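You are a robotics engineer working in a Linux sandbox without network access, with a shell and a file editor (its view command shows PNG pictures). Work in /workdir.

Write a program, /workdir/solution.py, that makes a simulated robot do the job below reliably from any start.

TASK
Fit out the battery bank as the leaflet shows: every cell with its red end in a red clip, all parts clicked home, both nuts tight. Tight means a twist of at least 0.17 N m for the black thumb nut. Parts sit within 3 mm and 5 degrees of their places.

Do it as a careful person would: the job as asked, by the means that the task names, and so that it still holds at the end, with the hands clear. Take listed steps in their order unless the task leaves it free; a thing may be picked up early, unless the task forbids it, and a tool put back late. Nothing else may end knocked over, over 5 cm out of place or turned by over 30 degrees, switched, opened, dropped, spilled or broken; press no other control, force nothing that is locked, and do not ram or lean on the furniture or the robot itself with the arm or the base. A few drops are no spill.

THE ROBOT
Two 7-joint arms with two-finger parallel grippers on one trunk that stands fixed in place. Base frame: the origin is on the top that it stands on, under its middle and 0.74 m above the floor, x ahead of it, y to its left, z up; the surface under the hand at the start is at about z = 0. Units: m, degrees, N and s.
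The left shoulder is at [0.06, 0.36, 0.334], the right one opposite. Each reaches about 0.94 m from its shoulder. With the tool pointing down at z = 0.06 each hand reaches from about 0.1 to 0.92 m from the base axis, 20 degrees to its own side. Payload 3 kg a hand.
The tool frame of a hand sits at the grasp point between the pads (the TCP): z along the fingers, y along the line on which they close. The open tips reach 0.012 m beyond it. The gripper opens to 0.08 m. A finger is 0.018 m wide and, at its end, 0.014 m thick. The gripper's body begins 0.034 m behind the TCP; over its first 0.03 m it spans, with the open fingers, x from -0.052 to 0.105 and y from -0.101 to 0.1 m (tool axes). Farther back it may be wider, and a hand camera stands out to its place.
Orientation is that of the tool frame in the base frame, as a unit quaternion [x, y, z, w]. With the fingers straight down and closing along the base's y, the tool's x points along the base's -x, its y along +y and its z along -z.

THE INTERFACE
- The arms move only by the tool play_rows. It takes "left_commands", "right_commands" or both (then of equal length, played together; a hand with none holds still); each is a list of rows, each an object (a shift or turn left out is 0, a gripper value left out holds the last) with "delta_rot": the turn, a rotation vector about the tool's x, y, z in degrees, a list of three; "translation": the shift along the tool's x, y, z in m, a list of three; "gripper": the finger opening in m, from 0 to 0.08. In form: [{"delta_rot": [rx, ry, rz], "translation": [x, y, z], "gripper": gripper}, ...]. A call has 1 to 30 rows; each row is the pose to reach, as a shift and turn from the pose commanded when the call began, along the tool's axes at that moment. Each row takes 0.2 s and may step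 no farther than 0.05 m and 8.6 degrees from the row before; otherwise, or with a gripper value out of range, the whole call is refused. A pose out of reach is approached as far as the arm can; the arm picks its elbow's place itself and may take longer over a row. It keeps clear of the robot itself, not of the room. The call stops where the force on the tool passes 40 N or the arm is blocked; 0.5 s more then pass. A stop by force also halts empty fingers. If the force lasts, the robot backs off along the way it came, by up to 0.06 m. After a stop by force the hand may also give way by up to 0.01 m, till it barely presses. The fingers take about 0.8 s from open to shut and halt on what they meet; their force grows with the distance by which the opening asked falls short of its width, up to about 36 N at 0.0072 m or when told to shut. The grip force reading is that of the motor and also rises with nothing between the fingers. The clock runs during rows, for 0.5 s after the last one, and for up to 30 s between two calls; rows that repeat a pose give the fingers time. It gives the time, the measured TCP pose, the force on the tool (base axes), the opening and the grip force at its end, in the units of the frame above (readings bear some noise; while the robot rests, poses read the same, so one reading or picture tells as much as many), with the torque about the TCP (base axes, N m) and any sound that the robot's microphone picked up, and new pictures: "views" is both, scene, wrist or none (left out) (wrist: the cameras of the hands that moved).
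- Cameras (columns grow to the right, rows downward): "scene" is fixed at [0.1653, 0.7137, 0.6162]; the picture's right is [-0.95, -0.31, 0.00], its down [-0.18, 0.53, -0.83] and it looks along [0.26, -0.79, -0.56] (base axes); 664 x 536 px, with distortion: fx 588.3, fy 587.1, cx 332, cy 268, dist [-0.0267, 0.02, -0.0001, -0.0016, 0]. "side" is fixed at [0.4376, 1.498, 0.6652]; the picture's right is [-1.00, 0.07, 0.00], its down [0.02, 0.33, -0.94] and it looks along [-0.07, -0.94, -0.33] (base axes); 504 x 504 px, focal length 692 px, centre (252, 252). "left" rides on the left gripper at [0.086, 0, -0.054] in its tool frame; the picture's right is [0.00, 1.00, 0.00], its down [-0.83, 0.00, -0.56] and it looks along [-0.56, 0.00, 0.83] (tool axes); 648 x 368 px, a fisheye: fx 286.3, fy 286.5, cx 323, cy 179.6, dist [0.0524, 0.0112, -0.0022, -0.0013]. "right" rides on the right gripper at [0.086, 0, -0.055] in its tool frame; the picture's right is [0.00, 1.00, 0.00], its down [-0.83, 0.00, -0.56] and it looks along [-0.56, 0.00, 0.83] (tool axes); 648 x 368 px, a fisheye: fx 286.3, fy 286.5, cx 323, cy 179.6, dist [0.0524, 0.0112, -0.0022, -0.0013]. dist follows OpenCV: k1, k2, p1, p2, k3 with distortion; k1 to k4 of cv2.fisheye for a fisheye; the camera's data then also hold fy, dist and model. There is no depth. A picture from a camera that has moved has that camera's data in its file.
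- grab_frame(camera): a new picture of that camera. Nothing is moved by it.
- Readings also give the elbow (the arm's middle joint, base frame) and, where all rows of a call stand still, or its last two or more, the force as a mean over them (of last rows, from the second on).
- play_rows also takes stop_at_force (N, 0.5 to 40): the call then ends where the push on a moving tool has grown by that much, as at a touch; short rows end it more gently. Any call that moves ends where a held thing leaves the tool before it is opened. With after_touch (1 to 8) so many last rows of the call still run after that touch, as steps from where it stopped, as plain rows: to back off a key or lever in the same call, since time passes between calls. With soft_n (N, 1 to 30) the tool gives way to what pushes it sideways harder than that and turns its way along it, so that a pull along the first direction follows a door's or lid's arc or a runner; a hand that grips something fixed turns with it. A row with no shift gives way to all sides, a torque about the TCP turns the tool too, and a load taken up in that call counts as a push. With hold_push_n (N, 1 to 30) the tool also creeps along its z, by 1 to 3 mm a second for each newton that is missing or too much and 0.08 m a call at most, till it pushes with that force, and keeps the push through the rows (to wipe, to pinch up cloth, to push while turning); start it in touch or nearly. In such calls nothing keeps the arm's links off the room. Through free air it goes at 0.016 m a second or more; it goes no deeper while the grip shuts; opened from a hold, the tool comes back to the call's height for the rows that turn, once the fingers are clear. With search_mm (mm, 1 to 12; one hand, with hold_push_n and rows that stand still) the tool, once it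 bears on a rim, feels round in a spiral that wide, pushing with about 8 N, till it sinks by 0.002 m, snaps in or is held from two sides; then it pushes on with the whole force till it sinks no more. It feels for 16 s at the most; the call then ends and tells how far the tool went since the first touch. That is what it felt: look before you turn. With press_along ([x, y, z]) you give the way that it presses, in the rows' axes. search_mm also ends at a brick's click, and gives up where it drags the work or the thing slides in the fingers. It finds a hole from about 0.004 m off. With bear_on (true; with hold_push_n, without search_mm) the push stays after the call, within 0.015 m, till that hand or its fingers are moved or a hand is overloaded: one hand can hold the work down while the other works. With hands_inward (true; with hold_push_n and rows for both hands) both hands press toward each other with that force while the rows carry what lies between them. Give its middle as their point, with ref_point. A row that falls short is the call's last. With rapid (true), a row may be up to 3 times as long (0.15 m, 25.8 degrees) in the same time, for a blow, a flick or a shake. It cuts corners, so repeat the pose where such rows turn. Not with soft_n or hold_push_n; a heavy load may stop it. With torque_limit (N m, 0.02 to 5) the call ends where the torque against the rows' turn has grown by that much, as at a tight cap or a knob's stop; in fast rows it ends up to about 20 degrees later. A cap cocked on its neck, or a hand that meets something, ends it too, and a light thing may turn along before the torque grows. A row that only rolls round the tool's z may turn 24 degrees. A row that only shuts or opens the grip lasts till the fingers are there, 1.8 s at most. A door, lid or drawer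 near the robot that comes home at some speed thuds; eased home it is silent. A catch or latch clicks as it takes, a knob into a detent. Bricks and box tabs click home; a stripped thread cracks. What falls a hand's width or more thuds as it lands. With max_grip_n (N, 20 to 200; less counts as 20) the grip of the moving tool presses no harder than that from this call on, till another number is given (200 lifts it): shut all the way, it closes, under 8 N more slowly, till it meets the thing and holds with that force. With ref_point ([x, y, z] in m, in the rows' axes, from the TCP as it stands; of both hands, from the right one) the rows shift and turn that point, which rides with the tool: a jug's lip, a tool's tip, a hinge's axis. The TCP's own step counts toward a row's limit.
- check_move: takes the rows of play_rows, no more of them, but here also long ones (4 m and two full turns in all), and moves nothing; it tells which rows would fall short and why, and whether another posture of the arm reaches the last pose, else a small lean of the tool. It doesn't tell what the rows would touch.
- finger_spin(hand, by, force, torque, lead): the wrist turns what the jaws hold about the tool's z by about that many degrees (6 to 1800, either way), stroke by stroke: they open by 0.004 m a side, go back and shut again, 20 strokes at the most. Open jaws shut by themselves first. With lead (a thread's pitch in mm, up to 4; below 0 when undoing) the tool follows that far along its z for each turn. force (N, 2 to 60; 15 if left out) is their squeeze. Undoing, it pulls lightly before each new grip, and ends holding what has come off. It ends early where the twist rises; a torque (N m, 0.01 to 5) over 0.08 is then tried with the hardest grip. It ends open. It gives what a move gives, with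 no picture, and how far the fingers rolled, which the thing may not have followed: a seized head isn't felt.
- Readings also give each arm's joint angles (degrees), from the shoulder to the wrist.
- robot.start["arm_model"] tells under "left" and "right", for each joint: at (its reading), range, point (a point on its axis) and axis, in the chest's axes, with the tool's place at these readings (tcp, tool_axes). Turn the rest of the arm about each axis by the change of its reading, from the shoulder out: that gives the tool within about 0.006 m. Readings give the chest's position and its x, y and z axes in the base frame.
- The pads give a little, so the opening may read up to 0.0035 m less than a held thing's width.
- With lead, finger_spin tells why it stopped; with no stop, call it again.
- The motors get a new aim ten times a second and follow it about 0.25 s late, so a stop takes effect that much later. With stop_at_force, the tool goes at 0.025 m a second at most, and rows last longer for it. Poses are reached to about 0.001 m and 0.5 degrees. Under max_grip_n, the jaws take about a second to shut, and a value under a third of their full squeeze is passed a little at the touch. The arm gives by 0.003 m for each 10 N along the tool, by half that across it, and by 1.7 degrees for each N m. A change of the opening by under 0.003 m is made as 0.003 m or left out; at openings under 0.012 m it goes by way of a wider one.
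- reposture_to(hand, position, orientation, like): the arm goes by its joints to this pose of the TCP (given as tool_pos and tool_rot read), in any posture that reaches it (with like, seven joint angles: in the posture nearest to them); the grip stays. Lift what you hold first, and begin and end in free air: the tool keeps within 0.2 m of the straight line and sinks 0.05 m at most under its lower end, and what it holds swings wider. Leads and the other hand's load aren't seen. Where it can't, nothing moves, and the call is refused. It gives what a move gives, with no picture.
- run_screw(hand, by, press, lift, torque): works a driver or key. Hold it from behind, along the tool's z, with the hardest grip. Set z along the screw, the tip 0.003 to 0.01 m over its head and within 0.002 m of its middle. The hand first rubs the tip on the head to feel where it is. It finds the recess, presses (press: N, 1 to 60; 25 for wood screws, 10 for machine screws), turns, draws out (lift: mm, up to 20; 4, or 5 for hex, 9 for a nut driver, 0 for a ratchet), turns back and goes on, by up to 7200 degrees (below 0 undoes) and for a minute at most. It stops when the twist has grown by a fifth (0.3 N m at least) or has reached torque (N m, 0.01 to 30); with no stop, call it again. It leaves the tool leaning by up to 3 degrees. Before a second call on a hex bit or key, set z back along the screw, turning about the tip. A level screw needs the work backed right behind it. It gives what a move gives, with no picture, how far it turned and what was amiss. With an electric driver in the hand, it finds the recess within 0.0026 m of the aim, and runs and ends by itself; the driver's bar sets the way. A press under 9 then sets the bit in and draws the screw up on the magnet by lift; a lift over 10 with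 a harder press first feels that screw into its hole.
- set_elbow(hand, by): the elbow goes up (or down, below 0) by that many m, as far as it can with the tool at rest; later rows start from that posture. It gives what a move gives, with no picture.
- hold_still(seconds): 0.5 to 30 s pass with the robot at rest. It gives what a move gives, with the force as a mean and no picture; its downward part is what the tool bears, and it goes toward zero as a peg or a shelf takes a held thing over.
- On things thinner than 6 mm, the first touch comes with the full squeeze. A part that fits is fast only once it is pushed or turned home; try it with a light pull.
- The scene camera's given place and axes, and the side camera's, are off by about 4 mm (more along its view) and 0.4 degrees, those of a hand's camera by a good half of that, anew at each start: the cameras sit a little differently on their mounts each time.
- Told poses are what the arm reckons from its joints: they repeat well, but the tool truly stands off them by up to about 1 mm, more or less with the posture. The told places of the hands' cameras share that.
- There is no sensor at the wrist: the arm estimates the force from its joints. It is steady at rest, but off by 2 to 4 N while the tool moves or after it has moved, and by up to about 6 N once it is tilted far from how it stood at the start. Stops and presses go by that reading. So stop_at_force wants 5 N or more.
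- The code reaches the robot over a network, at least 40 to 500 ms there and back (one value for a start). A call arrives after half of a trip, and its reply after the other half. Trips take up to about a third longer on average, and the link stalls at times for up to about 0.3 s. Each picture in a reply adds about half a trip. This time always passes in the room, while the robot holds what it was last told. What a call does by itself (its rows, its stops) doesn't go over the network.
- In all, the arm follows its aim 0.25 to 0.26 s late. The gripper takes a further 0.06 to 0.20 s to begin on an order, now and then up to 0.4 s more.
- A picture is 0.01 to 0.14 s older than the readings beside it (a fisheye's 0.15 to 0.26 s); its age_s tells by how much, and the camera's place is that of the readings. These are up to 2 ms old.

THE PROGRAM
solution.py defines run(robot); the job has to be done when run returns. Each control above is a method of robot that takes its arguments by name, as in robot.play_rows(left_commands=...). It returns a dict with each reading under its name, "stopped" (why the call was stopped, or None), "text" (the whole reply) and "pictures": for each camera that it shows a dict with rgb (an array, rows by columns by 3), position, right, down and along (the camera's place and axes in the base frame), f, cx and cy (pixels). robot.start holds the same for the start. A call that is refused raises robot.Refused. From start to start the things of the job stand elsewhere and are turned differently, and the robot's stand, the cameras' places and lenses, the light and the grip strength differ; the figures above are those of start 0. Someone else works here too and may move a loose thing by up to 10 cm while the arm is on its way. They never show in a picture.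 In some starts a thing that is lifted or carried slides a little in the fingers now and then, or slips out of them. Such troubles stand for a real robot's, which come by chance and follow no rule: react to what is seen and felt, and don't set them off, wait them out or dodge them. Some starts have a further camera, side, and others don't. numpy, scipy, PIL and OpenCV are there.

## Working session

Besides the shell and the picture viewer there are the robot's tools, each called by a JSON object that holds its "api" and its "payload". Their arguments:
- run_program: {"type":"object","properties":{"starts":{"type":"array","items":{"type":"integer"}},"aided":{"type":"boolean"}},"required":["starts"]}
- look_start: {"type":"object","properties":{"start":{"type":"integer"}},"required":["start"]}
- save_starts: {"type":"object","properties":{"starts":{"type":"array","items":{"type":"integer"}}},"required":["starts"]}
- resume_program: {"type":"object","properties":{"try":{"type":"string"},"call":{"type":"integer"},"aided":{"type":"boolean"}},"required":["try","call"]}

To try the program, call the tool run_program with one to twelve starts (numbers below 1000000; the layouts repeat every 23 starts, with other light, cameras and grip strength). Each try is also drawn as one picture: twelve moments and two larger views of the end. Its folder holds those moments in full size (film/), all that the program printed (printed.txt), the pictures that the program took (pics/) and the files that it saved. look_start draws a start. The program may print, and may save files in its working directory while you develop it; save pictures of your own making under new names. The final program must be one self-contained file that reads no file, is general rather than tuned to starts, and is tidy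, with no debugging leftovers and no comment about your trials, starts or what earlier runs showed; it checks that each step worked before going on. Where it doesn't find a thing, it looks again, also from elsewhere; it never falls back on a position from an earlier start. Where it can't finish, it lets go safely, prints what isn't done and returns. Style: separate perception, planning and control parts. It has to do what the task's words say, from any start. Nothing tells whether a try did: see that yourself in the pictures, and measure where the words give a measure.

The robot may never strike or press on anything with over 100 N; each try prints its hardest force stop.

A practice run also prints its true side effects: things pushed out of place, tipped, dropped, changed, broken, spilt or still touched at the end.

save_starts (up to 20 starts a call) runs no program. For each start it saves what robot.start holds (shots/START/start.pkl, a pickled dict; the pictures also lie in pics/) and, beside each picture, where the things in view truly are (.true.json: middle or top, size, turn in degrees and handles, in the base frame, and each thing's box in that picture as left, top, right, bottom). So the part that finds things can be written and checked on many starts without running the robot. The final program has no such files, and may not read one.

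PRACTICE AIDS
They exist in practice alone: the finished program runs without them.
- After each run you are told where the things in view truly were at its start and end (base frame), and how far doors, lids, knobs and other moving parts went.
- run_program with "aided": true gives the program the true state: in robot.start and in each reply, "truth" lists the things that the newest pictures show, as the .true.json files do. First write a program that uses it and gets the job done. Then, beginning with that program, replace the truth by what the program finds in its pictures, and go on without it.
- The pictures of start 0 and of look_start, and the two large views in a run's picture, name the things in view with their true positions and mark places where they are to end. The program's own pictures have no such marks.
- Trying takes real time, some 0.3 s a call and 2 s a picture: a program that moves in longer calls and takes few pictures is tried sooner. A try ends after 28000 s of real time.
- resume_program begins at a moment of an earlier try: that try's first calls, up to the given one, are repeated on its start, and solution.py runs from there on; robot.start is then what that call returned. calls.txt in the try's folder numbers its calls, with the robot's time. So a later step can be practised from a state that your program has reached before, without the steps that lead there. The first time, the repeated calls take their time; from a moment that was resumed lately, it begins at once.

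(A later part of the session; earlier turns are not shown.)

```bash
cd /workdir; cat src/48_plans.py src/48_tips.py
```

```text
# ======================================================================================
# Planning: from where a part is to its place
# ======================================================================================

HANDS = ("left", "right")
OTHER = {"left": "right", "right": "left"}


class Hold:
    """One hand's grasp on a part at one spot, and the straight way that the hand comes and goes by."""

    def __init__(self, hand, grasp, width, cost=0.0, tool=None, opening=None, ways=(), seats=False):
        self.hand, self.grasp, self.width, self.cost = hand, grasp, width, cost
        self.tool, self.opening, self.ways, self.seats = tool, opening, ways, seats
        self.way = self.path = self.room = self.tried = None

    @property
    def hover(self):
        return moved(self.tool, self.way)

    def family(self):
        """Holds of one family are so alike that the arm reaches all of them or none."""
        return self.tool is not None and (self.hand, self.seats, bearing_of(self.tool))


class Planner:
    """Chooses grasps and postures that bring one part to its place, by way of the other hand if need be."""

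    HOVER = 0.05
    SEAT_HOVER = 0.04
    PASS_OPENING = 0.011
    # The clearance wanted between two hands that pass a part, and the least that will do.
    PASS_ROOMS = (0.0035, 0.002)

    def __init__(self, models, boxes, joints, kind, place, barred=()):
        self.models, self.joints, self.kind, self.place = models, joints, kind, place
        self.boxes = np.array(list(boxes) + POLE + [b for model in models.values() for b in foot_boxes(model)])
        self.alone = {hand: Space(models[hand], boxes) for hand in HANDS}
        self.spaces = {hand: self.alone[hand].beside(models[OTHER[hand]], READY, hand_boxes(FULL_OPENING))
                       for hand in HANDS}
        self.grasps = Grasps.of(kind)
        self.barred, self.misses = barred, collections.Counter()
        self.reached_seats, self.takers = functools.cache(self.reached_seats), functools.cache(self.takers)

    def openings(self, tools, widths, spares, least, wanted):
        """For each tool frame: the best opening beyond the part's width (0 if none has the least room), and its cost."""
        openings, costs = np.zeros(len(tools)), np.full(len(tools), np.inf)
        for spare in spares:
            narrow = 60 * (spares[0] - np.minimum(spare, FULL_OPENING - widths))
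            todo = np.flatnonzero((costs > narrow) & (widths + spares[-1] <= FULL_OPENING))
            wide = np.minimum(widths[todo] + spare, FULL_OPENING)
            room = least_gaps(placed(hand_boxes(wide), tools[todo]), self.boxes, 0.004)
            cost = np.where(room > least, narrow[todo] + 400 * np.maximum(wanted - room, 0), np.inf)
            better = cost < costs[todo]
            openings[todo[better]], costs[todo[better]] = wide[better], cost[better]
        return openings, costs

    def picks(self, pose):
        """The holds on a part that lies at this pose, best first."""
        tools = pose @ self.grasps.frames
        keep = (lean_of(tools) < 66) & (np.abs(tools[:, 2, 1]) < 0.6)
        keep[keep] = floor_gaps(placed(hand_boxes(self.grasps.widths[keep]), tools[keep])) > 0.0008
        grasps, tools = self.grasps[keep], tools[keep]
        openings, tight = self.openings(tools, grasps.widths, (0.016, 0.010, 0.0065, 0.004), 0.0008, 0.003)
        costs = grasps.costs + (lean_of(tools) / 35) ** 2 + 4 * np.abs(tools[:, 2, 1]) + tight
        return [Hold(hand, grasps.frames[k], grasps.widths[k], costs[k], tools[k], openings[k],
                     [unit(EZ * up - tools[k, :3, 2]) * self.HOVER for up in ((100, 0.5) if abs(tools[k, 2, 1]) < 0.1 else (0,))])
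                for k in np.argsort(costs) if openings[k] for hand in HANDS]

    def seatings(self, grasps, twins):
        """The ways to put the part in its place with these grasps: grasp number, tool, opening and cost."""
        tools = (self.place @ twins)[:, None] @ grasps.frames
        slant = np.abs(tools[..., 2, 1])
        off_middle = np.linalg.norm((tools[..., :3, 3] + 0.006 * tools[..., :3, 2] - self.place[:3, 3])[..., :2], axis=-1)
        allowed = (lean_of(tools) < (4 if self.kind is NUT else 50)) & (off_middle < 0.016) & (slant < (0.55 if self.kind is CELL else 0.2))
        index = np.nonzero(allowed)[1]
        grasps, tools = grasps[index], tools[allowed]
        openings, tight = self.openings(tools, grasps.widths, (0.010, 0.006, 0.0025), 0.0002, 0)
        costs = grasps.costs + (lean_of(tools) / 18) ** 2 + 100 * off_middle[allowed] + 3 * slant[allowed] + tight / 2
        return [(index[k], tools[k], openings[k], costs[k]) for k in np.argsort(costs) if openings[k]]

    def seat(self, hand, grasp, width, tool, opening, cost):
        return Hold(hand, grasp, width, cost, tool, opening, (EZ * self.SEAT_HOVER,), seats=True)

    def seat_holds(self):
        return [self.seat(hand, self.grasps.frames[k], self.grasps.widths[k], *rest)
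                for k, *rest in self.seatings(self.grasps, self.kind.twins[:1]) for hand in HANDS]

    def posture_costs(self, hand, postures, room):
        """What speaks against each posture: a long way, joints near their ends, a straight elbow, little room."""
        return (0.25 * effort(self.joints[hand], postures) + 0.15 * effort(READY, postures)
                + 0.12 * np.maximum(16 - self.models[hand].spare(postures), 0)
                + 0.04 * np.maximum(70 - postures[:, 3], 0) + 40 * np.maximum(0.03 - room, 0))

    def path_along(self, space, joints, tools, load):
        """The postures by which an arm follows a row of tool frames from a posture, if it has room to."""
        path = space.model.follow(joints, tools)
        if path is None or space.model.spare(path).min() < 1.2 or path[:, 3].min() < 36 or space.link_room(path, load).min() < 0:
            return None
        return path

    def find_path(self, space, hold):
        """Gives a hold the way and the postures by which the arm comes to it; returns their cost, or None."""
        load = hand_boxes(hold.opening)
        postures = space.model.postures(hold.tool, 1.5, 2.5)
        postures = postures[postures[:, 3] > 40]
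        if not len(postures):
            return None
        rows = [(way, np.array([moved(hold.tool, way * share) for share in np.linspace(0, 1, 5)])) for way in hold.ways]
        rows = [(way, tools) for way, tools in rows if space.hand_room(tools, load, 0.002).min() >= 0]
        if not rows:
            return None
        postures = postures[np.argsort(self.posture_costs(hold.hand, postures, 1))]
        postures = postures[np.unique(np.geomspace(1, len(postures), 40).round().astype(int)) - 1]
        room = space.link_room(postures, load)
        costs = self.posture_costs(hold.hand, postures, room)
        usable = [k for k in np.argsort(costs) if room[k] > 0.002]
        for (way, tools), k in itertools.product(rows, usable[:9:3] + usable[9::6]):
            path = self.path_along(space, postures[k], tools, load)
            if path is not None:
                hold.way, hold.path = way, path[::-1]
                return costs[k]
        return None

    def reaches(self, hold):
        """Whether the arm can come to a hold on the bench; the hold then has its path."""
        if hold.tool is not None and not hold.tried and hold.family not in self.barred and self.misses[hold.family] < 4:
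            space = self.spaces[hold.hand]
            if not (hold.seats and self.kind is NUT) or self.can_spin(space, hold):
                hold.cost += 0.4 * (self.find_path(space, hold) or 0)
            hold.tried = True
            self.misses[hold.family] += hold.path is None
        return hold.tool is None or hold.path is not None

    @staticmethod
    def can_spin(space, hold):
        tools = hold.tool @ np.array(turns_about(EZ, 24))
        return space.hand_room(tools, hand_boxes(hold.opening)).min() > 0

    def passable(self, giver, frames, widths):
        """For each of the grasps: the clearance of the two hands while it takes the part from the giver."""
        frames = inv(giver.grasp) @ frames
        coming = placed(swept(hand_boxes(np.minimum(widths + self.PASS_OPENING, FULL_OPENING)), self.HOVER), frames)
        room = least_gaps(coming, hand_boxes(giver.width), 0.006)
        fit = room > 0
        leaving = swept(hand_boxes(min(giver.width + self.PASS_OPENING, FULL_OPENING)), self.HOVER)
        room[fit] = np.minimum(room[fit], least_gaps(placed(hand_boxes(widths[fit]), frames[fit]), leaving, 0.006))
        for k in np.flatnonzero(fit) if self.barred else ():
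            room[k] *= bearing_of(frames[k]) not in self.barred
        return room

    def in_air(self, hold, pose):
        """A hand's grasp on a part that is held out at this pose, as a hold that is come to from behind."""
        tool = pose @ hold.grasp
        return Hold(hold.hand, hold.grasp, hold.width, 0, tool, min(hold.width + self.PASS_OPENING, FULL_OPENING),
                    (-tool[:3, 2] * self.HOVER,))

    def find_path_beside(self, taking, joints):
        """Finds the taker's path while the giver stands in this posture."""
        return self.find_path(self.alone[taking.hand].beside(self.models[OTHER[taking.hand]], joints, np.zeros((0, 5, 3))), taking)

    def meeting(self, giver, taker):
        """Where two hands pass the part: the giver's and the taker's hold there, with their paths."""
        first, second = (giver, taker) if giver.hand == "left" else (taker, giver)
        a, b = first.grasp[:3, 2], second.grasp[:3, 2]
        if a @ b > 0.9:
            return None
        own = inv(aimed(self.kind.middle, a + b + 1e-3 * first.grasp[:3, 0], b - a))
        found = []
        for height, ahead, side, roll, yaw, lean in MEETING_SPOTS:
            pose = shift(ahead, side + 0.4 * self.place[1, 3], height) @ turn(EZ, yaw) @ turn(EX, lean) @ turn(EY, 180 + roll) @ own
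            holds = giving, taking = self.in_air(giver, pose), self.in_air(taker, pose)
            if any(h.family in self.barred or self.alone[h.hand].hand_room(h.tool[None], loaded(self.kind, h.grasp, h.opening))[0] < 0.025
                   for h in holds):
                continue
            giving.cost = self.find_path(self.spaces[giver.hand], giving)
            taking.cost = giving.cost and self.find_path_beside(taking, giving.path[-1])
            if taking.cost:
                taking.room = self.passable(giver, taker.grasp[None], np.array([taker.width]))[0]
                found.append(holds)
                if len(found) == 3:
                    break
        return min(found, key=lambda holds: holds[0].cost + holds[1].cost, default=None)

    def taking_anew(self, giver, taking, pose):
        """The taker's hold now that the part is seen to be at this pose in the giver's hand; None if it no longer fits."""
        room = self.passable(giver, taking.grasp[None], np.array([taking.width]))[0]
        hold = self.in_air(taking, pose)
        if room > min(self.PASS_ROOMS[0], taking.room) - 0.0008 and self.find_path_beside(hold, self.joints[giver.hand]):
            return hold
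        return None

    def direct(self, starts):
        """The best two holds by which the hand that has the part puts it in its place."""
        grasps = Grasps([s.grasp for s in starts], [s.width for s in starts], [s.cost for s in starts])
        found = {}
        for k, *rest in self.seatings(grasps, self.kind.twins):
            start = starts[k]
            seat = self.seat(start.hand, start.grasp, start.width, *rest)
            if found and (len(found) > 7 or rest[-1] > min(cost for cost, _ in found.values()) - 0.3):
                break
            if (start.family, seat.family) not in found and self.reaches(start) and self.reaches(seat):
                found[start.family, seat.family] = seat.cost + start.cost - grasps.costs[k], [start, seat]
        return min(found.values(), key=lambda c: c[0], default=(0, None))[1]

    def reached_seats(self, hand):
        """The best seat holds that an arm reaches, of as many families as can be."""
        seats = []
        for alike, seat in itertools.product((6, 24), self.seat_holds):
            if (seat.hand == hand and len(seats) < 48 and seat not in seats
                    and sum(other.family == seat.family for other in seats) < alike and self.reaches(seat)):
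                seats.append(seat)
        return seats

    def takers(self, hand, passes, least):
        """The grasps of a hand from which the part gets to its place with no or one more pass, each with all its costs."""
        seats = self.reached_seats(OTHER[hand] if passes else hand)
        if not passes:
            return Grasps([s.grasp for s in seats], [s.width for s in seats], [s.cost for s in seats])
        middles = self.grasps[self.grasps.costs < 1.9]
        middles = middles[np.random.default_rng(0).permutation(len(middles.costs))[:2000]]
        onward = np.full(len(middles.costs), np.inf)
        for seat in seats[::len(seats) // 24 + 1]:
            onward = np.minimum(onward, seat.cost + self.pass_costs(seat, middles, least))
        middles.costs = middles.costs + onward
        return middles[np.argsort(middles.costs)[:min(np.isfinite(onward).sum(), 600 // len(self.kind.twins))]]

    def pass_costs(self, hold, grasps, least):
        room = self.passable(hold, grasps.frames, grasps.widths)
        return np.where(room > least, 300 * (0.006 - room), np.inf)

    def chains(self, starts, passes, least):
        """Pairs of a first hold and the other hand's that takes the part from it, with so many passes to come; best first."""
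        found, tried = [], 0
        for start in starts:
            takers = self.takers(OTHER[start.hand], passes, least)
            if tried > 60 or (len(found) > 5 and start.cost + takers.costs.min(initial=9) > min(found, key=lambda c: c[0])[0]):
                break
            if len(takers.costs) and self.reaches(start):
                tried += 1
                takers = takers.turned(self.kind.twins)
                costs = start.cost + takers.costs + self.pass_costs(start, takers, least)
                best = {bearing_of(takers.frames[k]): k for k in np.argsort(costs)[:np.isfinite(costs).sum()][200::-1]}
                found += [(costs[k], start, Hold(OTHER[start.hand], takers.frames[k], takers.widths[k]))
                          for k in sorted(best.values(), key=costs.__getitem__)[:6 if len(starts) == 1 else 2]]
        return [holds for _, *holds in sorted(found, key=lambda c: c[0])]

    def has_plan(self, pose):
        """Whether the part could be brought to its place if it lay at this pose."""
        self.misses.clear()
        return self.plan(self.picks(pose))[0] is not None

    def plan(self, starts, passed=False):
        """One of these holds and the next on the way to the part's place, with the meeting of the hands if that is a pass.

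        Two roomy passes are better than a tight one, unless the part has been passed already.
        """
        holds = self.direct(starts) if starts else None
        ways = [(passes, least) for least in self.PASS_ROOMS for passes in (0, 1)]
        return (holds, None) if holds else self.passing(starts, sorted(ways, key=lambda way: passed * way[0]))

    def passing(self, starts, ways):
        """The first pass from hand to hand, by the first way that works: a number of later passes and a least clearance."""
        for passes, least in ways:
            for holds in self.chains(starts, passes, least)[:8]:
                meeting = self.meeting(*holds)
                if meeting and (not passes or self.passing(holds[1:], [(0, least)])[0]):
                    return holds, meeting
        return None, None


# Spots for passing a part, nearest first: height, x and y (m), then roll, yaw and lean (degrees).
MEETING_SPOTS = sorted(itertools.product((0.19, 0.24, 0.3), (0.38, 0.45), (0.0, -0.1, 0.1), (0, -35, 35, 70, -70), (0, -25, 25), (0, -20, 20)),
                       key=lambda s: 12 * s[0] + 4 * abs(s[1] - 0.38) + 6 * abs(s[2]) + (abs(s[3]) + 2 * abs(s[4]) + 2 * abs(s[5])) / 80)[:150]


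# ======================================================================================
# Planning: drawing a part into the open with a fingertip, and setting a part down
# ======================================================================================

def top_of(thing, aside=np.zeros(3)):
    """The point of a part's upper side that lies over its middle, or this far beside it."""
    over = thing.spot + aside + EZ * 0.1
    return over - EZ * min(ray_depths(over, -EZ[None], np.array(thing.boxes(["body"])), np.zeros((0, 4))).min(), 0.2)


def touch_points(thing):
    """Where a fingertip may press on a part: over its middle, or on a level top not too near the rim."""
    ring = np.array([turn(EZ, angle)[:3, 0] for angle in range(0, 360, 30)])
    middle = top_of(thing)
    return np.array([middle] + [middle + aside for aside in np.r_[ring * 0.004, ring * 0.007, ring * 0.01]
                                if all(abs(top_of(thing, aside + 0.0035 * side)[2] - middle[2]) < 0.001 for side in ring)])


def fingertip_frames(points, count, random):
    """Random tool frames that have the lowest part of a fingertip at one of the points; with their openings and costs."""
    spread = np.where(np.arange(count) < count / 8, 0.2, 1)
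    pitch, roll = (np.round(random.uniform(-most, most, count) * spread / 4) * 4 for most in (64, 36))
    tools = np.tile(np.eye(4), (count, 1, 1))
    tools[:, :3, :3] = Rotation.from_euler("ZYX", np.c_[random.uniform(0, 360, count), 180 + pitch, roll], degrees=True).as_matrix()
    openings = FULL_OPENING * (roll != 0) * (random.random(count) < 0.6)
    corners = np.c_[np.sign(tools[:, 2, :2].round(6)) * np.c_[np.full(count, 0.009), 0.014 + openings / 2], np.full(count, -FINGER_REACH)]
    chosen = points[random.integers(len(points), size=count) * (spread == 1)]
    tools[:, :3, 3] = chosen + np.einsum("nij,nj->ni", tools[:, :3, :3], corners)
    return tools, openings, lean_of(tools) / 15 + 1.5 * (openings > 0) + 150 * np.linalg.norm(chosen - points[0], axis=1)


def touches_on(planner, thing, random, count=24):
    """Holds that set a fingertip on top of a part, best first."""
    points, found = touch_points(thing), []
    spaces = [planner.spaces[hand].tight() for hand in HANDS]
    for _ in range(12):
        tools, openings, costs = fingertip_frames(points, 5000, random)
        room = np.array([space.hand_room(tools, hand_boxes(openings), 0.02) for space in spaces])
        costs = np.where(room > 0.001, costs + 400 * np.maximum(0.005 - room, 0) + 40 * (0.02 - room), np.inf)
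        for side, k in zip(*np.unravel_index(np.argsort(costs, axis=None)[:np.isfinite(costs).sum()], costs.shape)):
            hold = Hold(HANDS[side], None, 0.0, costs[side, k], tools[k], openings[k],
                        [unit(EZ * up - tools[k, :3, 2]) * planner.HOVER for up in (0, 1, 100)])
            cost = hold.family not in planner.barred and planner.find_path(spaces[side], hold)
            if cost and planner.spaces[hold.hand].room(hold.path[0], hand_boxes(hold.opening))[0] > 0.008:
                hold.cost += 0.4 * cost
                found.append(hold)
                if len(found) == count:
                    return sorted(found, key=lambda hold: hold.cost)
    return sorted(found, key=lambda hold: hold.cost)


def can_stroke(planner, hold, stroke):
    """Whether the arm has room to make a level stroke from a hold and to lift off."""
    shifts = np.r_[np.linspace(0 * stroke, stroke, int(np.linalg.norm(stroke) / 0.012) + 2), [stroke + hold.way]]
    tools = np.array([moved(hold.tool, offset) for offset in shifts])
    space, load = planner.spaces[hold.hand].tight(), hand_boxes(hold.opening)
    return space.hand_room(tools, load, 0.002).min() > 0.001 and planner.path_along(space, hold.path[-1], tools, load) is not None


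def crampedness(planner, boxes, frames, needed=()):
    """For a part's boxes carried by each frame: its gap to other things, and how badly a hand, or all needed, get at it."""
    movers = placed(boxes, frames)
    spots = movers[:, 0, 3]
    gaps = least_gaps(movers, planner.boxes, 0.05)
    tall = point_gaps(spots * [1, 1, 0] + EZ * 0.07, planner.alone["right"].tall).min(1)
    away = {hand: np.linalg.norm((spots - model.shoulder)[:, :2], axis=1) for hand, model in planner.models.items()}
    near = np.min(list(away.values()), 0)
    far = np.max([near] + [away[hand] for hand in needed], 0)
    return gaps, (3 * np.maximum(1 - gaps / 0.026, 0) + 0.5 * (1 - gaps / 0.05) + 4 * np.maximum(1 - tall / 0.135, 0)
                  + 12 * np.maximum(1 - near / 0.31, 0) + 12 * np.maximum(far / 0.68 - 1, 0))


def drag_of(planner, thing, random):
    """A hold and a stroke that draw a part over the bench toward where it can be grasped; None if there are no such."""
    lengths = np.r_[0, 3, 7, 12:220:8] * MM
    bearings = np.radians(np.arange(0, 360, 5))
    strokes = np.c_[np.cos(bearings), np.sin(bearings), 0 * bearings][:, None] * lengths[:, None]
    frames = np.array([frame(stroke) for stroke in strokes.reshape(-1, 3)])
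    gaps, cramped = (v.reshape(strokes.shape[:2]) for v in crampedness(planner, np.array(thing.boxes(["body"])), frames))
    free = np.logical_and.accumulate(gaps > min(gaps[0, 0], 0.003) - 0.0015, 1) & (lengths > 0.01)
    if thing.kind is CELL:
        free &= np.abs(unit(strokes) @ thing.pose[:3, 1]) > 0.93
    touches = touches_on(planner, thing, random) if free.any() else []
    tried, found = [], []
    for k in np.argsort((cramped + lengths / 0.15)[free]):
        stroke = strokes[free][k]
        if len(tried) == 60 or len(found) == 10:
            break
        if all(np.linalg.norm(stroke - other) > 0.25 * np.linalg.norm(stroke) for other in tried):
            tried.append(stroke)
            hold = next((hold for hold in touches if can_stroke(planner, hold, stroke)), None)
            if hold and planner.has_plan(moved(thing.pose, stroke)):
                return hold, stroke
            found += [(hold, stroke, cramped[free][k])] if hold else []
    return next(((hold, stroke) for hold, stroke, then in found if then < cramped[0, 0] - 0.3), None)


def rest_for(planner, held, board, random):
    """A hold at which a hand sets what it has on an open part of the bench, from where it gets to its place if can be."""
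    shape, ahead = planner.kind.shape, held.grasp[:3, 2]
    under = max(shape.rests, key=lambda direction: direction @ ahead)
    lying = turn(EY, 180) @ inv(aimed((0, 0, 0), under if under @ ahead > 0.8 else ahead, held.grasp[:3, 1]))
    lying[2, 3] = max(-shape.lowest(lying), 0.0015 - floor_gaps(placed(hand_boxes(held.width), (lying @ held.grasp)[None]))[0])
    spots = np.c_[random.uniform(*np.transpose(WORK_AREA) * MM, (2000, 2)), np.zeros(2000)]
    poses = np.array([board @ frame(spot) @ turn(EZ, 15 * random.integers(24)) @ lying for spot in spots])
    seaters = [hand for hand in HANDS if planner.reached_seats(hand)]
    gaps, cramped = crampedness(planner, np.array(shape.boxes(np.eye(4))), poses, [held.hand] + seaters * (len(seaters) == 1))
    found = []
    for k in np.argsort(cramped + 9 * (gaps < 0.004))[:150]:
        hold = Hold(held.hand, held.grasp, held.width, 0, poses[k] @ held.grasp, min(held.width + 0.012, FULL_OPENING), (EZ * 0.06,))
        if (len(found) < 8 and gaps[k] > 0.004 and hold.family not in planner.barred
                and planner.find_path(planner.spaces[held.hand], hold)):
            if planner.has_plan(poses[k]):
                return hold
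            found.append(hold)
    return found[0] if found else None
```

```bash
cd /workdir; cat src/38_bench.py src/36_poses.py
```

```text
# ======================================================================================
# Perception: what is where on the bench
# ======================================================================================

class Thing:
    """One part, loose or in its place.

    Its lead is how much likelier its pose is than any quite different one; flat tells that it lies on level ground.
    """

    def __init__(self, kind, pose, credence=1.0, lead=0.0, inspected=False):
        self.kind, self.pose, self.credence, self.lead, self.inspected = kind, pose, credence, lead, inspected
        self.flat = False

    @property
    def spot(self):
        return apply(self.pose, self.kind.middle)

    def boxes(self, tags=None):
        return self.kind.shape.boxes(self.pose, tags)


def credence(kind, views, pose):
    """How surely the pictures show such a part there: about 1 where they do, 0 or less where they don't."""
    return likelihood(kind, views, pose) / (np.mean([colour_fit(view, kind, pose)[1] for view in views]) + 100)


def shows(view, thing):
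    """False if this picture would have to show the thing about where it is thought to be, and doesn't."""
    pose = refine([view], thing.kind.shape, thing.pose, (6, 4, 3), near_pose(thing.pose, [0.003] * 3 + [0.1] * 3))[0]
    fit, area = colour_fit(view, thing.kind, pose)
    return area < 200 or fit > 0 or credence(thing.kind, [view], pose) > 0.1


class Bench:
    """The board, the leaflet and the parts, with a map of the colours that the pictures showed round the board."""

    GRID = 0.003
    HEIGHT = 0.011
    KEPT_VIEWS = 16

    def __init__(self, board, robot_feet):
        self.board, self.leaflet, self.feet = board, None, list(robot_feet)
        self.loose, self.seated, self.views, self.changes = [], [], [], []
        self.random = np.random.default_rng(2)
        xs, ys = (np.arange(low, high, self.GRID / MM) * MM for low, high in WORK_AREA)
        self.grid = apply(board, np.stack(np.broadcast_arrays(xs[:, None], ys[None, :], 0), -1))
        self.level_map()
        self.map = {kind.colour: np.zeros(self.grid.shape[:2], np.float32) for kind, _ in STEPS}
        self.known = {colour: np.zeros_like(plan) for colour, plan in self.map.items()}
        self.interest = np.ones(self.grid.shape[:2])

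    def floors(self):
        """The upright boxes that a part may lie on."""
        return np.array(BOARD.boxes(self.board, ["plate", "socket"]) + FITTINGS.boxes(self.board, ["rack", "stand"])
                        + [b for thing in self.seated for b in thing.boxes(["body", "clear"])])

    def level_map(self):
        self.grid[..., 2] = ground_under(self.grid, self.floors()) + self.HEIGHT

    def add_seated(self, thing):
        self.seated.append(thing)
        self.level_map()
        for colour in thing.kind.colours & set(self.map):
            self.map[colour][self.around(thing.spot, 0.07)] = 0

    def scenery(self):
        """The boxes of all that is known and not loose, and their tones."""
        groups = [(BOARD.boxes(self.board, ["plate", "socket", "post"]), GREY), (FITTINGS.boxes(self.board), WOODEN),
                  (BOARD.boxes(self.board, ["clip"]), GREY | TONES["red"]), (self.feet, GREY),
                  (surroundings(self.board, self.leaflet)[:-1 if self.leaflet is None else None], MOTLEY)]
        groups += [(thing.boxes(["body"]), GREY | sum(TONES[colour] for colour in thing.kind.colours)) for thing in self.seated]
        return [b for boxes, _ in groups for b in boxes], [tone for boxes, tone in groups for _ in boxes]

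    def obstacles(self, *without):
        """The boxes that hands have to keep clear of."""
        return (BOARD.boxes(self.board) + FITTINGS.boxes(self.board) + surroundings(self.board, self.leaflet)
                + [b for thing in self.loose + self.seated if thing not in without for b in thing.boxes()])

    def furnish(self, view):
        """Tells a view which known things are before it."""
        boxes, tones = self.scenery()
        view.boxes, view.tones = np.array(boxes + view.hands), np.array(tones + [GREY] * len(view.hands))
        view.cache.pop(("backdrop",), None)

    def spot_leaflet(self, views):
        self.leaflet = None
        for view in views:
            self.furnish(view)
        self.leaflet = find_leaflet(views, self.board, self.random)

    def take_in(self, view):
        """Lays a picture over the map; the nearer and steeper its look, the more it counts."""
        self.furnish(view)
        sight = view.eye - self.grid
        distance = np.linalg.norm(sight, axis=-1).astype(np.float32)
        pixels = view.project(self.grid).astype(np.float32)
        worth = np.minimum((0.25 / distance) ** 2 * (sight[..., 2] / distance) ** 2, 1) * view.inside(pixels)
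        depth, tone = (cv2.remap(image, pixels, None, cv2.INTER_NEAREST) for image in view.backdrop())
        for colour, plan in self.map.items():
            weight = worth * (depth > distance - 0.012) * (tone & TONES[colour] == 0)
            shown = np.maximum(cv2.remap(evidence(view, colour), pixels, None, cv2.INTER_LINEAR), 0 if colour in HUES else -0.5)
            plan += (shown - plan) * weight / (weight + self.known[colour] + 1e-6)
            self.known[colour] = np.minimum(self.known[colour] + weight, 1.2)
        view.number = self.views[-1].number + 1 if self.views else 0
        self.views = self.views[1 - self.KEPT_VIEWS:] + [view]
        for older in self.views[:-4]:
            older.cache = {key: kept for key, kept in older.cache.items() if key[0] == "backdrop"}

    def around(self, spot, radius):
        return np.linalg.norm(self.grid[..., :2] - spot[:2], axis=-1) < radius

    def forget(self, spot, radius):
        """Things may have changed round a spot: the pictures so far no longer tell of it."""
        self.changes.append((self.views[-1].number, spot, radius))
        for colour in self.map:
            self.known[colour][self.around(spot, radius)] = 0
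        self.interest[self.around(spot, radius)] = 1

    def views_of(self, spot, count=3):
        """The best pictures of a spot since things last changed there."""
        since = max((number for number, centre, radius in self.changes if np.linalg.norm((centre - spot)[:2]) < radius), default=-1)
        ring = spot + np.array([(0, 0, 0), (1, 1, 0), (1, -1, 0), (-1, 1, 0), (-1, -1, 0)]) * 0.012 + EZ * 0.008
        rated = [(view.sees(ring).mean() ** 2 * unit(view.eye - spot)[2] / np.linalg.norm(view.eye - spot), view)
                 for view in self.views if view.number > since]
        rated.sort(key=lambda pair: -pair[0])
        return [view for worth, view in rated[:count] if worth > 0.25 * rated[0][0]]

    def identify(self, colour, spot, views, thorough):
        """The likeliest part of this colour at a spot, or None."""
        placed_kinds = [thing.kind for thing in self.seated]
        kinds = {kind for kind, _ in STEPS
                 if kind.colour == colour and placed_kinds.count(kind) < sum(k is kind for k, _ in STEPS)}
        level = ground_under(spot, self.floors())
        fits = [(*fit, kind) for kind in sorted(kinds, key=lambda kind: kind.name) if views
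                for fit in fit_part(kind, views, spot, level, self.random, thorough)]
        if not fits:
            return None
        best, pose, kind = max(fits, key=lambda fit: fit[0])
        rivals = [value for value, other, k in fits if k is not kind or turned_apart(kind, pose, other) > 20]
        thing = Thing(kind, pose, credence(kind, views, pose), best - max(rivals + [0]), thorough)
        if thing.credence <= 0.2:
            return None
        if thorough:
            self.bring_to_rest(thing, views)
        return thing

    def bring_to_rest(self, thing, views):
        """Lays a thing flat on the ground, unless the pictures show it propped up by something next to it."""
        thing.pose, free = polished(thing.kind, views, thing.pose, on_bench(thing.kind, thing.pose, 0.0002))
        pose, flat = lying_flat(thing.kind, views, thing.pose, self.floors()) or (None, -np.inf)
        if pose is not None:
            own, floor = np.array([thing.kind.shape.boxes(pose)]), thing.kind.shape.lowest(pose)
            others = self.obstacles(*[other for other in self.loose if np.linalg.norm(other.spot - thing.spot) < 0.012])
            props = np.array([b for b in others if b[3, 2] + np.abs(b[:3, 2]) @ b[4] > floor + 0.002])
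            if free - flat < (0.07 if least_gaps(own, props)[0] < 0.003 else 0.3) * abs(free):
                thing.pose, thing.flat = pose, True

    def review(self, thing, views):
        """Puts right what is known of a thing's neighbours, from close pictures of it."""
        own = np.array([thing.boxes()])
        for other in [other for other in self.loose if other is not thing]:
            seen = [view for view in views if view.sees(other.spot[None] + EZ * 0.008)[0]]
            if seen and least_gaps(own, np.array(other.boxes()), 0.05)[0] < 0.035:
                if other.inspected and shows(seen[-1], other):
                    continue
                self.loose.remove(other)
                other = self.identify(other.kind.colour, other.spot, seen, True)
                if other and not self.clashes(other):
                    self.loose.append(other)
        self.take_stock(region=self.around(thing.spot, thing.kind.radius + 0.06))

    def clashes(self, thing):
        """The known loose things that a new one would lie inside."""
        own = np.array([thing.boxes(["body"])])
        return [other for other in self.loose if least_gaps(own, np.array(other.boxes(["body"])), 0.0)[0] < -0.004]

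    def take_stock(self, colours=None, region=True):
        """Adds the parts that the map shows and no known thing accounts for."""
        for colour in colours or self.map:
            plan = np.maximum(self.map[colour], 0) * np.minimum(self.known[colour] / 0.05, 1) * region
            for thing in self.loose:
                if colour in thing.kind.colours:
                    plan[self.footprint(thing)] = 0
            for _ in range(10):
                blurred = cv2.GaussianBlur(plan.astype(np.float32), (0, 0), 0.005 / self.GRID)
                if blurred.max() < 0.22:
                    break
                spot = self.grid[np.unravel_index(blurred.argmax(), blurred.shape)]
                thing = self.identify(colour, spot, self.views_of(spot), False)
                plan[self.around(spot, 0.016)] = 0
                if thing and not self.clashes(thing):
                    self.loose.append(thing)
                    plan[self.footprint(thing)] = 0

    def footprint(self, thing):
        near = self.around(thing.spot, 0.06)
        near[near] = point_gaps(self.grid[near], np.array(thing.boxes(["body"]))).min(1) < 0.009
        return near

    def least_known(self, colour):
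        """The middle of the patch that most wants another look, and how much it does (0 to 1)."""
        boxes, tones = self.scenery()
        coarse = self.grid[::3, ::3]
        open_ground = point_gaps(coarse, np.array(boxes)[np.array(tones) & TONES[colour] > 0]).min(-1) > 0.012
        want = np.maximum(1 - self.known[colour] / 0.5, 0)[::3, ::3] * self.interest[::3, ::3] * open_ground
        want = cv2.GaussianBlur(want, (0, 0), 0.05 / (3 * self.GRID), borderType=cv2.BORDER_CONSTANT) * open_ground
        spot = coarse[np.unravel_index(want.argmax(), want.shape)]
        self.interest[self.around(spot, 0.09)] *= 0.4
        return spot, want.max()


# ======================================================================================
# Perception: how a part lies
# ======================================================================================

CUBE_TURNS = np.array([frame(rotation=R) for R in Rotation.create_group("O").as_matrix()])
# How far the colours that the shade takes away can be trusted on upright faces.
SIDES = {"white": 0.25, "black": 0.6, "metal": 0.3}
# How far a part may lie from where it was grasped, in the tool's axes (m and radians).
HELD_SPREAD = np.array([0.0016, 0.0012, 0.0016, 0.006, 0.06, 0.006])
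# How far off its reckoned place a camera may be (m).
SLACK = 0.0006


def sketch_merit(kind, views, spot):
    """A function of many frames at the part's middle: the area (mm2) of its colours that it covers, less that of others."""
    layers = []
    for view, solid in itertools.product(views, kind.sketch):
        distance, colour = np.linalg.norm(view.eye - spot), solid.colour or kind.colour
        image = evidence(view, colour) * telling(view, colour, distance - 0.008)
        scale = np.float32((distance / view.focal[0] / MM) ** 2 / len(views))
        layers.append((view, np.cumsum(image, 1) * scale, solid, SIDES.get(colour, 1.0)))
    return lambda frames: sum(covered(view, sums, solid, frames, sides) for view, sums, solid, sides in layers)


def colour_fit(view, kind, pose):
    """The area (mm2) of the part that this view shows in the right colours less that in others, and the area in sight."""
    points, normals, areas, owners = kind.shape.skin
    eye = apply(inv(pose), view.eye)
    facing = (unit(eye - points) * normals).sum(1)
    chosen = np.flatnonzero(facing > 0.1)
    chosen = chosen[~kind.shape.hides(points[chosen] + normals[chosen] * 2e-5, eye).any(1)]
    pixels = view.project(apply(pose, points[chosen]))
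    depth, tone = view.backdrop()
    column, row = np.clip(pixels, 0, [view.width - 1, view.height - 1]).round().astype(int).T
    free = view.inside(pixels) & (depth[row, column] > np.linalg.norm(points[chosen] - eye, axis=1) - 0.004)
    weights, upward = (areas * facing)[chosen] * free, normals[chosen] @ pose[2, :3]
    total = 0.0
    for index, solid in enumerate(kind.shape.solids):
        own, colour = owners[chosen] == index, solid.colour or kind.colour
        if own.any():
            trust = np.clip(SIDES.get(colour, 1) + 1.5 * upward[own], SIDES.get(colour, 1), 1)
            votes = (-view.sample(pixels[own], evidence(view, kind.colour)) if colour == "other"
                     else view.sample(pixels[own], evidence(view, colour)))
            alike = tone[row[own], column[own]] & TONES.get(colour, TONES[kind.colour]) > 0
            total += weights[own] @ np.where(votes > 0, votes * ~alike, votes * trust)
    return total, weights.sum()


def likelihood(kind, views, pose):
    """How well a pose explains the pictures, in mm2 of colour or their worth in edges."""
    return (sum(colour_fit(view, kind, pose)[0] for view in views) + 3 * support(views, kind.shape, pose).sum()) / len(views)


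def lookalikes(kind, pose):
    """The poses at which the part's body fills the same room, one for each way that its pins and print may lie."""
    found = []
    for T in CUBE_TURNS:
        T = frame(kind.middle) @ T @ frame(-kind.middle)
        if (np.abs(np.abs(T[:3, :3]) @ kind.size - kind.size).max() < 0.003
                and not any(np.abs(other @ kind.twins - T).max((1, 2)).min() < 1e-6 for other in found)):
            found.append(T)
    return pose @ np.array(found)


def turned_apart(kind, a, b):
    """The degrees between two poses of a part, less any turn that leaves it the same."""
    traces = np.einsum("nij,ij->n", (a @ kind.twins)[:, :3, :3], b[:3, :3])
    return np.degrees(np.arccos(np.clip((traces.max() - 1) / 2, -1, 1)))


def on_bench(kind, pose, spread=0.0005):
    """A prior for refine: a part that comes near the bench rests on it."""
    grounded = kind.shape.lowest(pose) < 0.003
    return lambda other: np.array([kind.shape.lowest(other) / spread * grounded])


def polished(kind, views, pose, prior):
    """The pose of a part with due regard for the cameras' small errors, and its likelihood."""
    pose, seen = refine(views, kind.shape, pose, (4, 3, 2, 1.5, 1.5), prior, slack=SLACK)
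    return pose, np.mean([likelihood(kind, [view], each) for view, each in zip(views, seen)])


def lying_flat(kind, views, pose, floors):
    """The polished pose and likelihood of a part if it lies still on one face; None if it is tilted off all of them."""
    downs = kind.shape.rests @ pose[:3, :3].T
    down, spot = downs[downs[:, 2].argmin()], apply(pose, kind.middle)
    if down[2] > -np.cos(np.radians(16)):
        return None
    flat = frame(spot) @ turn(np.cross(down, -EZ), np.degrees(np.arccos(min(-down[2], 1)))) @ frame(-spot) @ pose
    sight = np.mean([view.eye - spot for view in views], 0)
    for _ in range(2):
        rise = ground_under(apply(flat, kind.middle), floors) - kind.shape.lowest(flat)
        flat = moved(flat, sight / sight[2] * rise)

    def prior(other):
        return np.r_[apply(other - flat, kind.middle)[2] / 0.0001, (other[:3, :3] @ flat[2, :3])[:2] / 0.001]

    return polished(kind, views, flat, prior)


def rough_poses(kind, views, spot, level, random, count):
    """Where the part's body may be near a spot: the best pose with each of its axes upright, and leaning ones."""
    merit = sketch_merit(kind, views, spot)
    corners = np.concatenate([solid.corners for solid in kind.sketch])

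    def plausible(frames):
        lowest = (frames[:, 2, :3] @ corners.T).min(1) + frames[:, 2, 3]
        return merit(frames) - 6e4 * np.maximum(-lowest, 0) - 2e3 * np.maximum(lowest - level - 0.011, 0)

    poses = []
    for axis in range(4):
        frames = np.array([turn(EZ, yaw) for yaw in random.uniform(0, 360, count)])
        if axis < 3:
            frames = frames @ random.choice(CUBE_TURNS[np.abs(CUBE_TURNS[:, 2, axis]) > 0.5], count)
        else:
            frames[:, :3, :3] = Rotation.random(count, random).as_matrix()
        frames[:, :2, 3] = spot[:2] + random.normal(size=(count, 2)) * 0.005
        frames[:, 2, 3] = random.choice([0, level, level, level + 0.01, 0.017], count) - (frames[:, 2, :3] @ corners.T).min(1)
        frames = frames[np.argsort(-plausible(frames))[:count // 25]]
        frames, merits = climb(plausible, frames, random, 12, 0.004, 18, EZ if axis < 3 else None)
        poses.append((merits[0], frames[0]))
    pivot = frame(kind.sketch[0].middle)
    frames = np.array([pose @ flip for _, pose in poses for flip in (np.eye(4), pivot @ turn(EZ, 180) @ inv(pivot))[:len(kind.sketch)]])
    frames, merits = climb(plausible, frames, random, 14, 0.003, 12)
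    poses += list(zip(merits, frames))[:2]
    best = max(value for value, _ in poses)
    return [pose @ frame(-kind.middle) for value, pose in poses if value >= best - 0.35 * abs(best)]


def fit_part(kind, views, spot, level, random, thorough):
    """Poses of a part that lies near a spot where the ground has this level, with their likelihoods, best first."""
    def ranked(poses):
        heights = np.array([kind.shape.lowest(pose) / MM for pose in poses])
        values = ([likelihood(kind, views, pose) for pose in poses]
                  - 40 * np.maximum(-1.5 - heights, 0) - 12 * np.clip(heights - level / MM - 2, 0, 5))
        return [(values[k], poses[k]) for k in np.argsort(-values)]

    def settled(pose):
        return refine(views, kind.shape, pose, (4, 3, 2, 1.5, 1.5), on_bench(kind, pose))[0]

    bodies = []
    for pose in rough_poses(kind, views, spot, level, random, 150 if thorough else 75):
        if thorough and kind is not LINK:
            pose = refine(views, kind.shape, pose, (4, 3, 2), tags=["body"])[0]
        if all(turned_apart(kind, other, pose) > 7 for body in bodies for other in body):
            bodies.append(lookalikes(kind, pose))
    poses = np.concatenate(bodies)
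    heights = np.array([kind.shape.lowest(pose) for pose in poses])
    found = ranked(poses[heights >= min(heights.max(), -0.006)])
    if thorough:
        found = ranked([settled(pose) for _, pose in found[:7]])
        for _ in range(2):
            middle = frame(kind.middle)
            jolts = [middle @ twist(jolt) @ inv(middle) for jolt in random.normal(size=(4, 6)) * ([0.0012] * 3 + [0.08] * 3)]
            found = sorted(found + ranked([settled(found[0][1] @ jolt) for jolt in jolts]), key=lambda fit: -fit[0])
    return found


def agreement(view, shape, pose):
    """How well a picture bears out a shape's edges at this pose, from -1 to 1."""
    votes = support([view], shape, pose)
    return votes.sum() / (len(votes) + 10)


def fit_held(kind, view, tool, grasp, random):
    """The pose of a part that may have slid and turned between the pads, and the picture's agreement with it."""
    def slide(pose):
        return untwist(inv(tool) @ pose @ grasp) / HELD_SPREAD

    def settled(pose):
        leeway = np.array([1, 0, 1, 0, 1, 0]) * max(np.linalg.norm(slide(pose)[::2]) / 3 - 1, 0) + 1
        pose, (seen,) = refine([view], kind.shape, pose, (5, 4, 3, 2, 1.5, 1.5), lambda other: slide(other) / leeway, slack=0.0002)
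        colour = colour_fit(view, kind, seen)[0] * (kind.colour in HUES)
        return support([view], kind.shape, seen).sum() + colour / 6 - 2 * np.minimum(slide(pose) ** 2, 9).sum(), pose, seen

    best = settled(tool @ inv(grasp))
    for count, scale in enumerate((1.2, 1.2, 0.6, 3.5, 3.5, 2.5, 2.5, 1.2, 0.6)):
        if count == 3 and agreement(view, kind.shape, best[2]) > 0.55:
            break
        jolts = random.normal(size=(5, 6)) * HELD_SPREAD * scale
        best = max([best] + [settled(tool @ twist(jolt) @ inv(tool) @ best[1]) for jolt in jolts], key=lambda fit: fit[0])
    return best[1], agreement(view, kind.shape, best[2])


def fit_shifted(view, shape, pose, spread):
    """The pose of a shape that is turned as thought, but may be shifted by this spread (m, base axes); and the agreement."""
    def prior(other):
        return np.r_[(other - pose)[:3, 3] / spread, untwist(inv(pose) @ other)[3:] / 0.004]

    found, (seen,) = refine([view], shape, pose, (4, 3, 2, 1.5, 1.5), prior, slack=0.0001)
    return found, agreement(view, shape, seen)


def socket_shift(view, shape, place, hiding):
    """How far off its reckoned place a picture shows a socket, past some boxes; nothing if it doesn't show it."""
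    view = copy.copy(view)
    view.boxes = np.array(hiding + view.hands)
    seen, agreed = fit_shifted(view, shape, place, np.array([0.001, 0.001, 0.0005]))
    return (seen - place)[:3, 3] * [1, 1, 0] * (agreed > 0.15)


def shows_in_place(view, kind, place):
    """Whether a picture shows a part in its place."""
    pose, (seen,) = refine([view], kind.shape, place, (4, 3, 2, 1.5), near_pose(place, [0.002] * 3 + [0.05] * 3), slack=SLACK)
    return (is_in_place(kind, pose, place) and agreement(view, kind.shape, seen) > 0.35
            and (kind.colour not in HUES or colour_fit(view, kind, seen)[0] > 0))


def is_in_place(kind, pose, place):
    return np.linalg.norm(apply(pose - place, kind.middle)) < 0.003 and turned_apart(kind, pose, place) < 9
```

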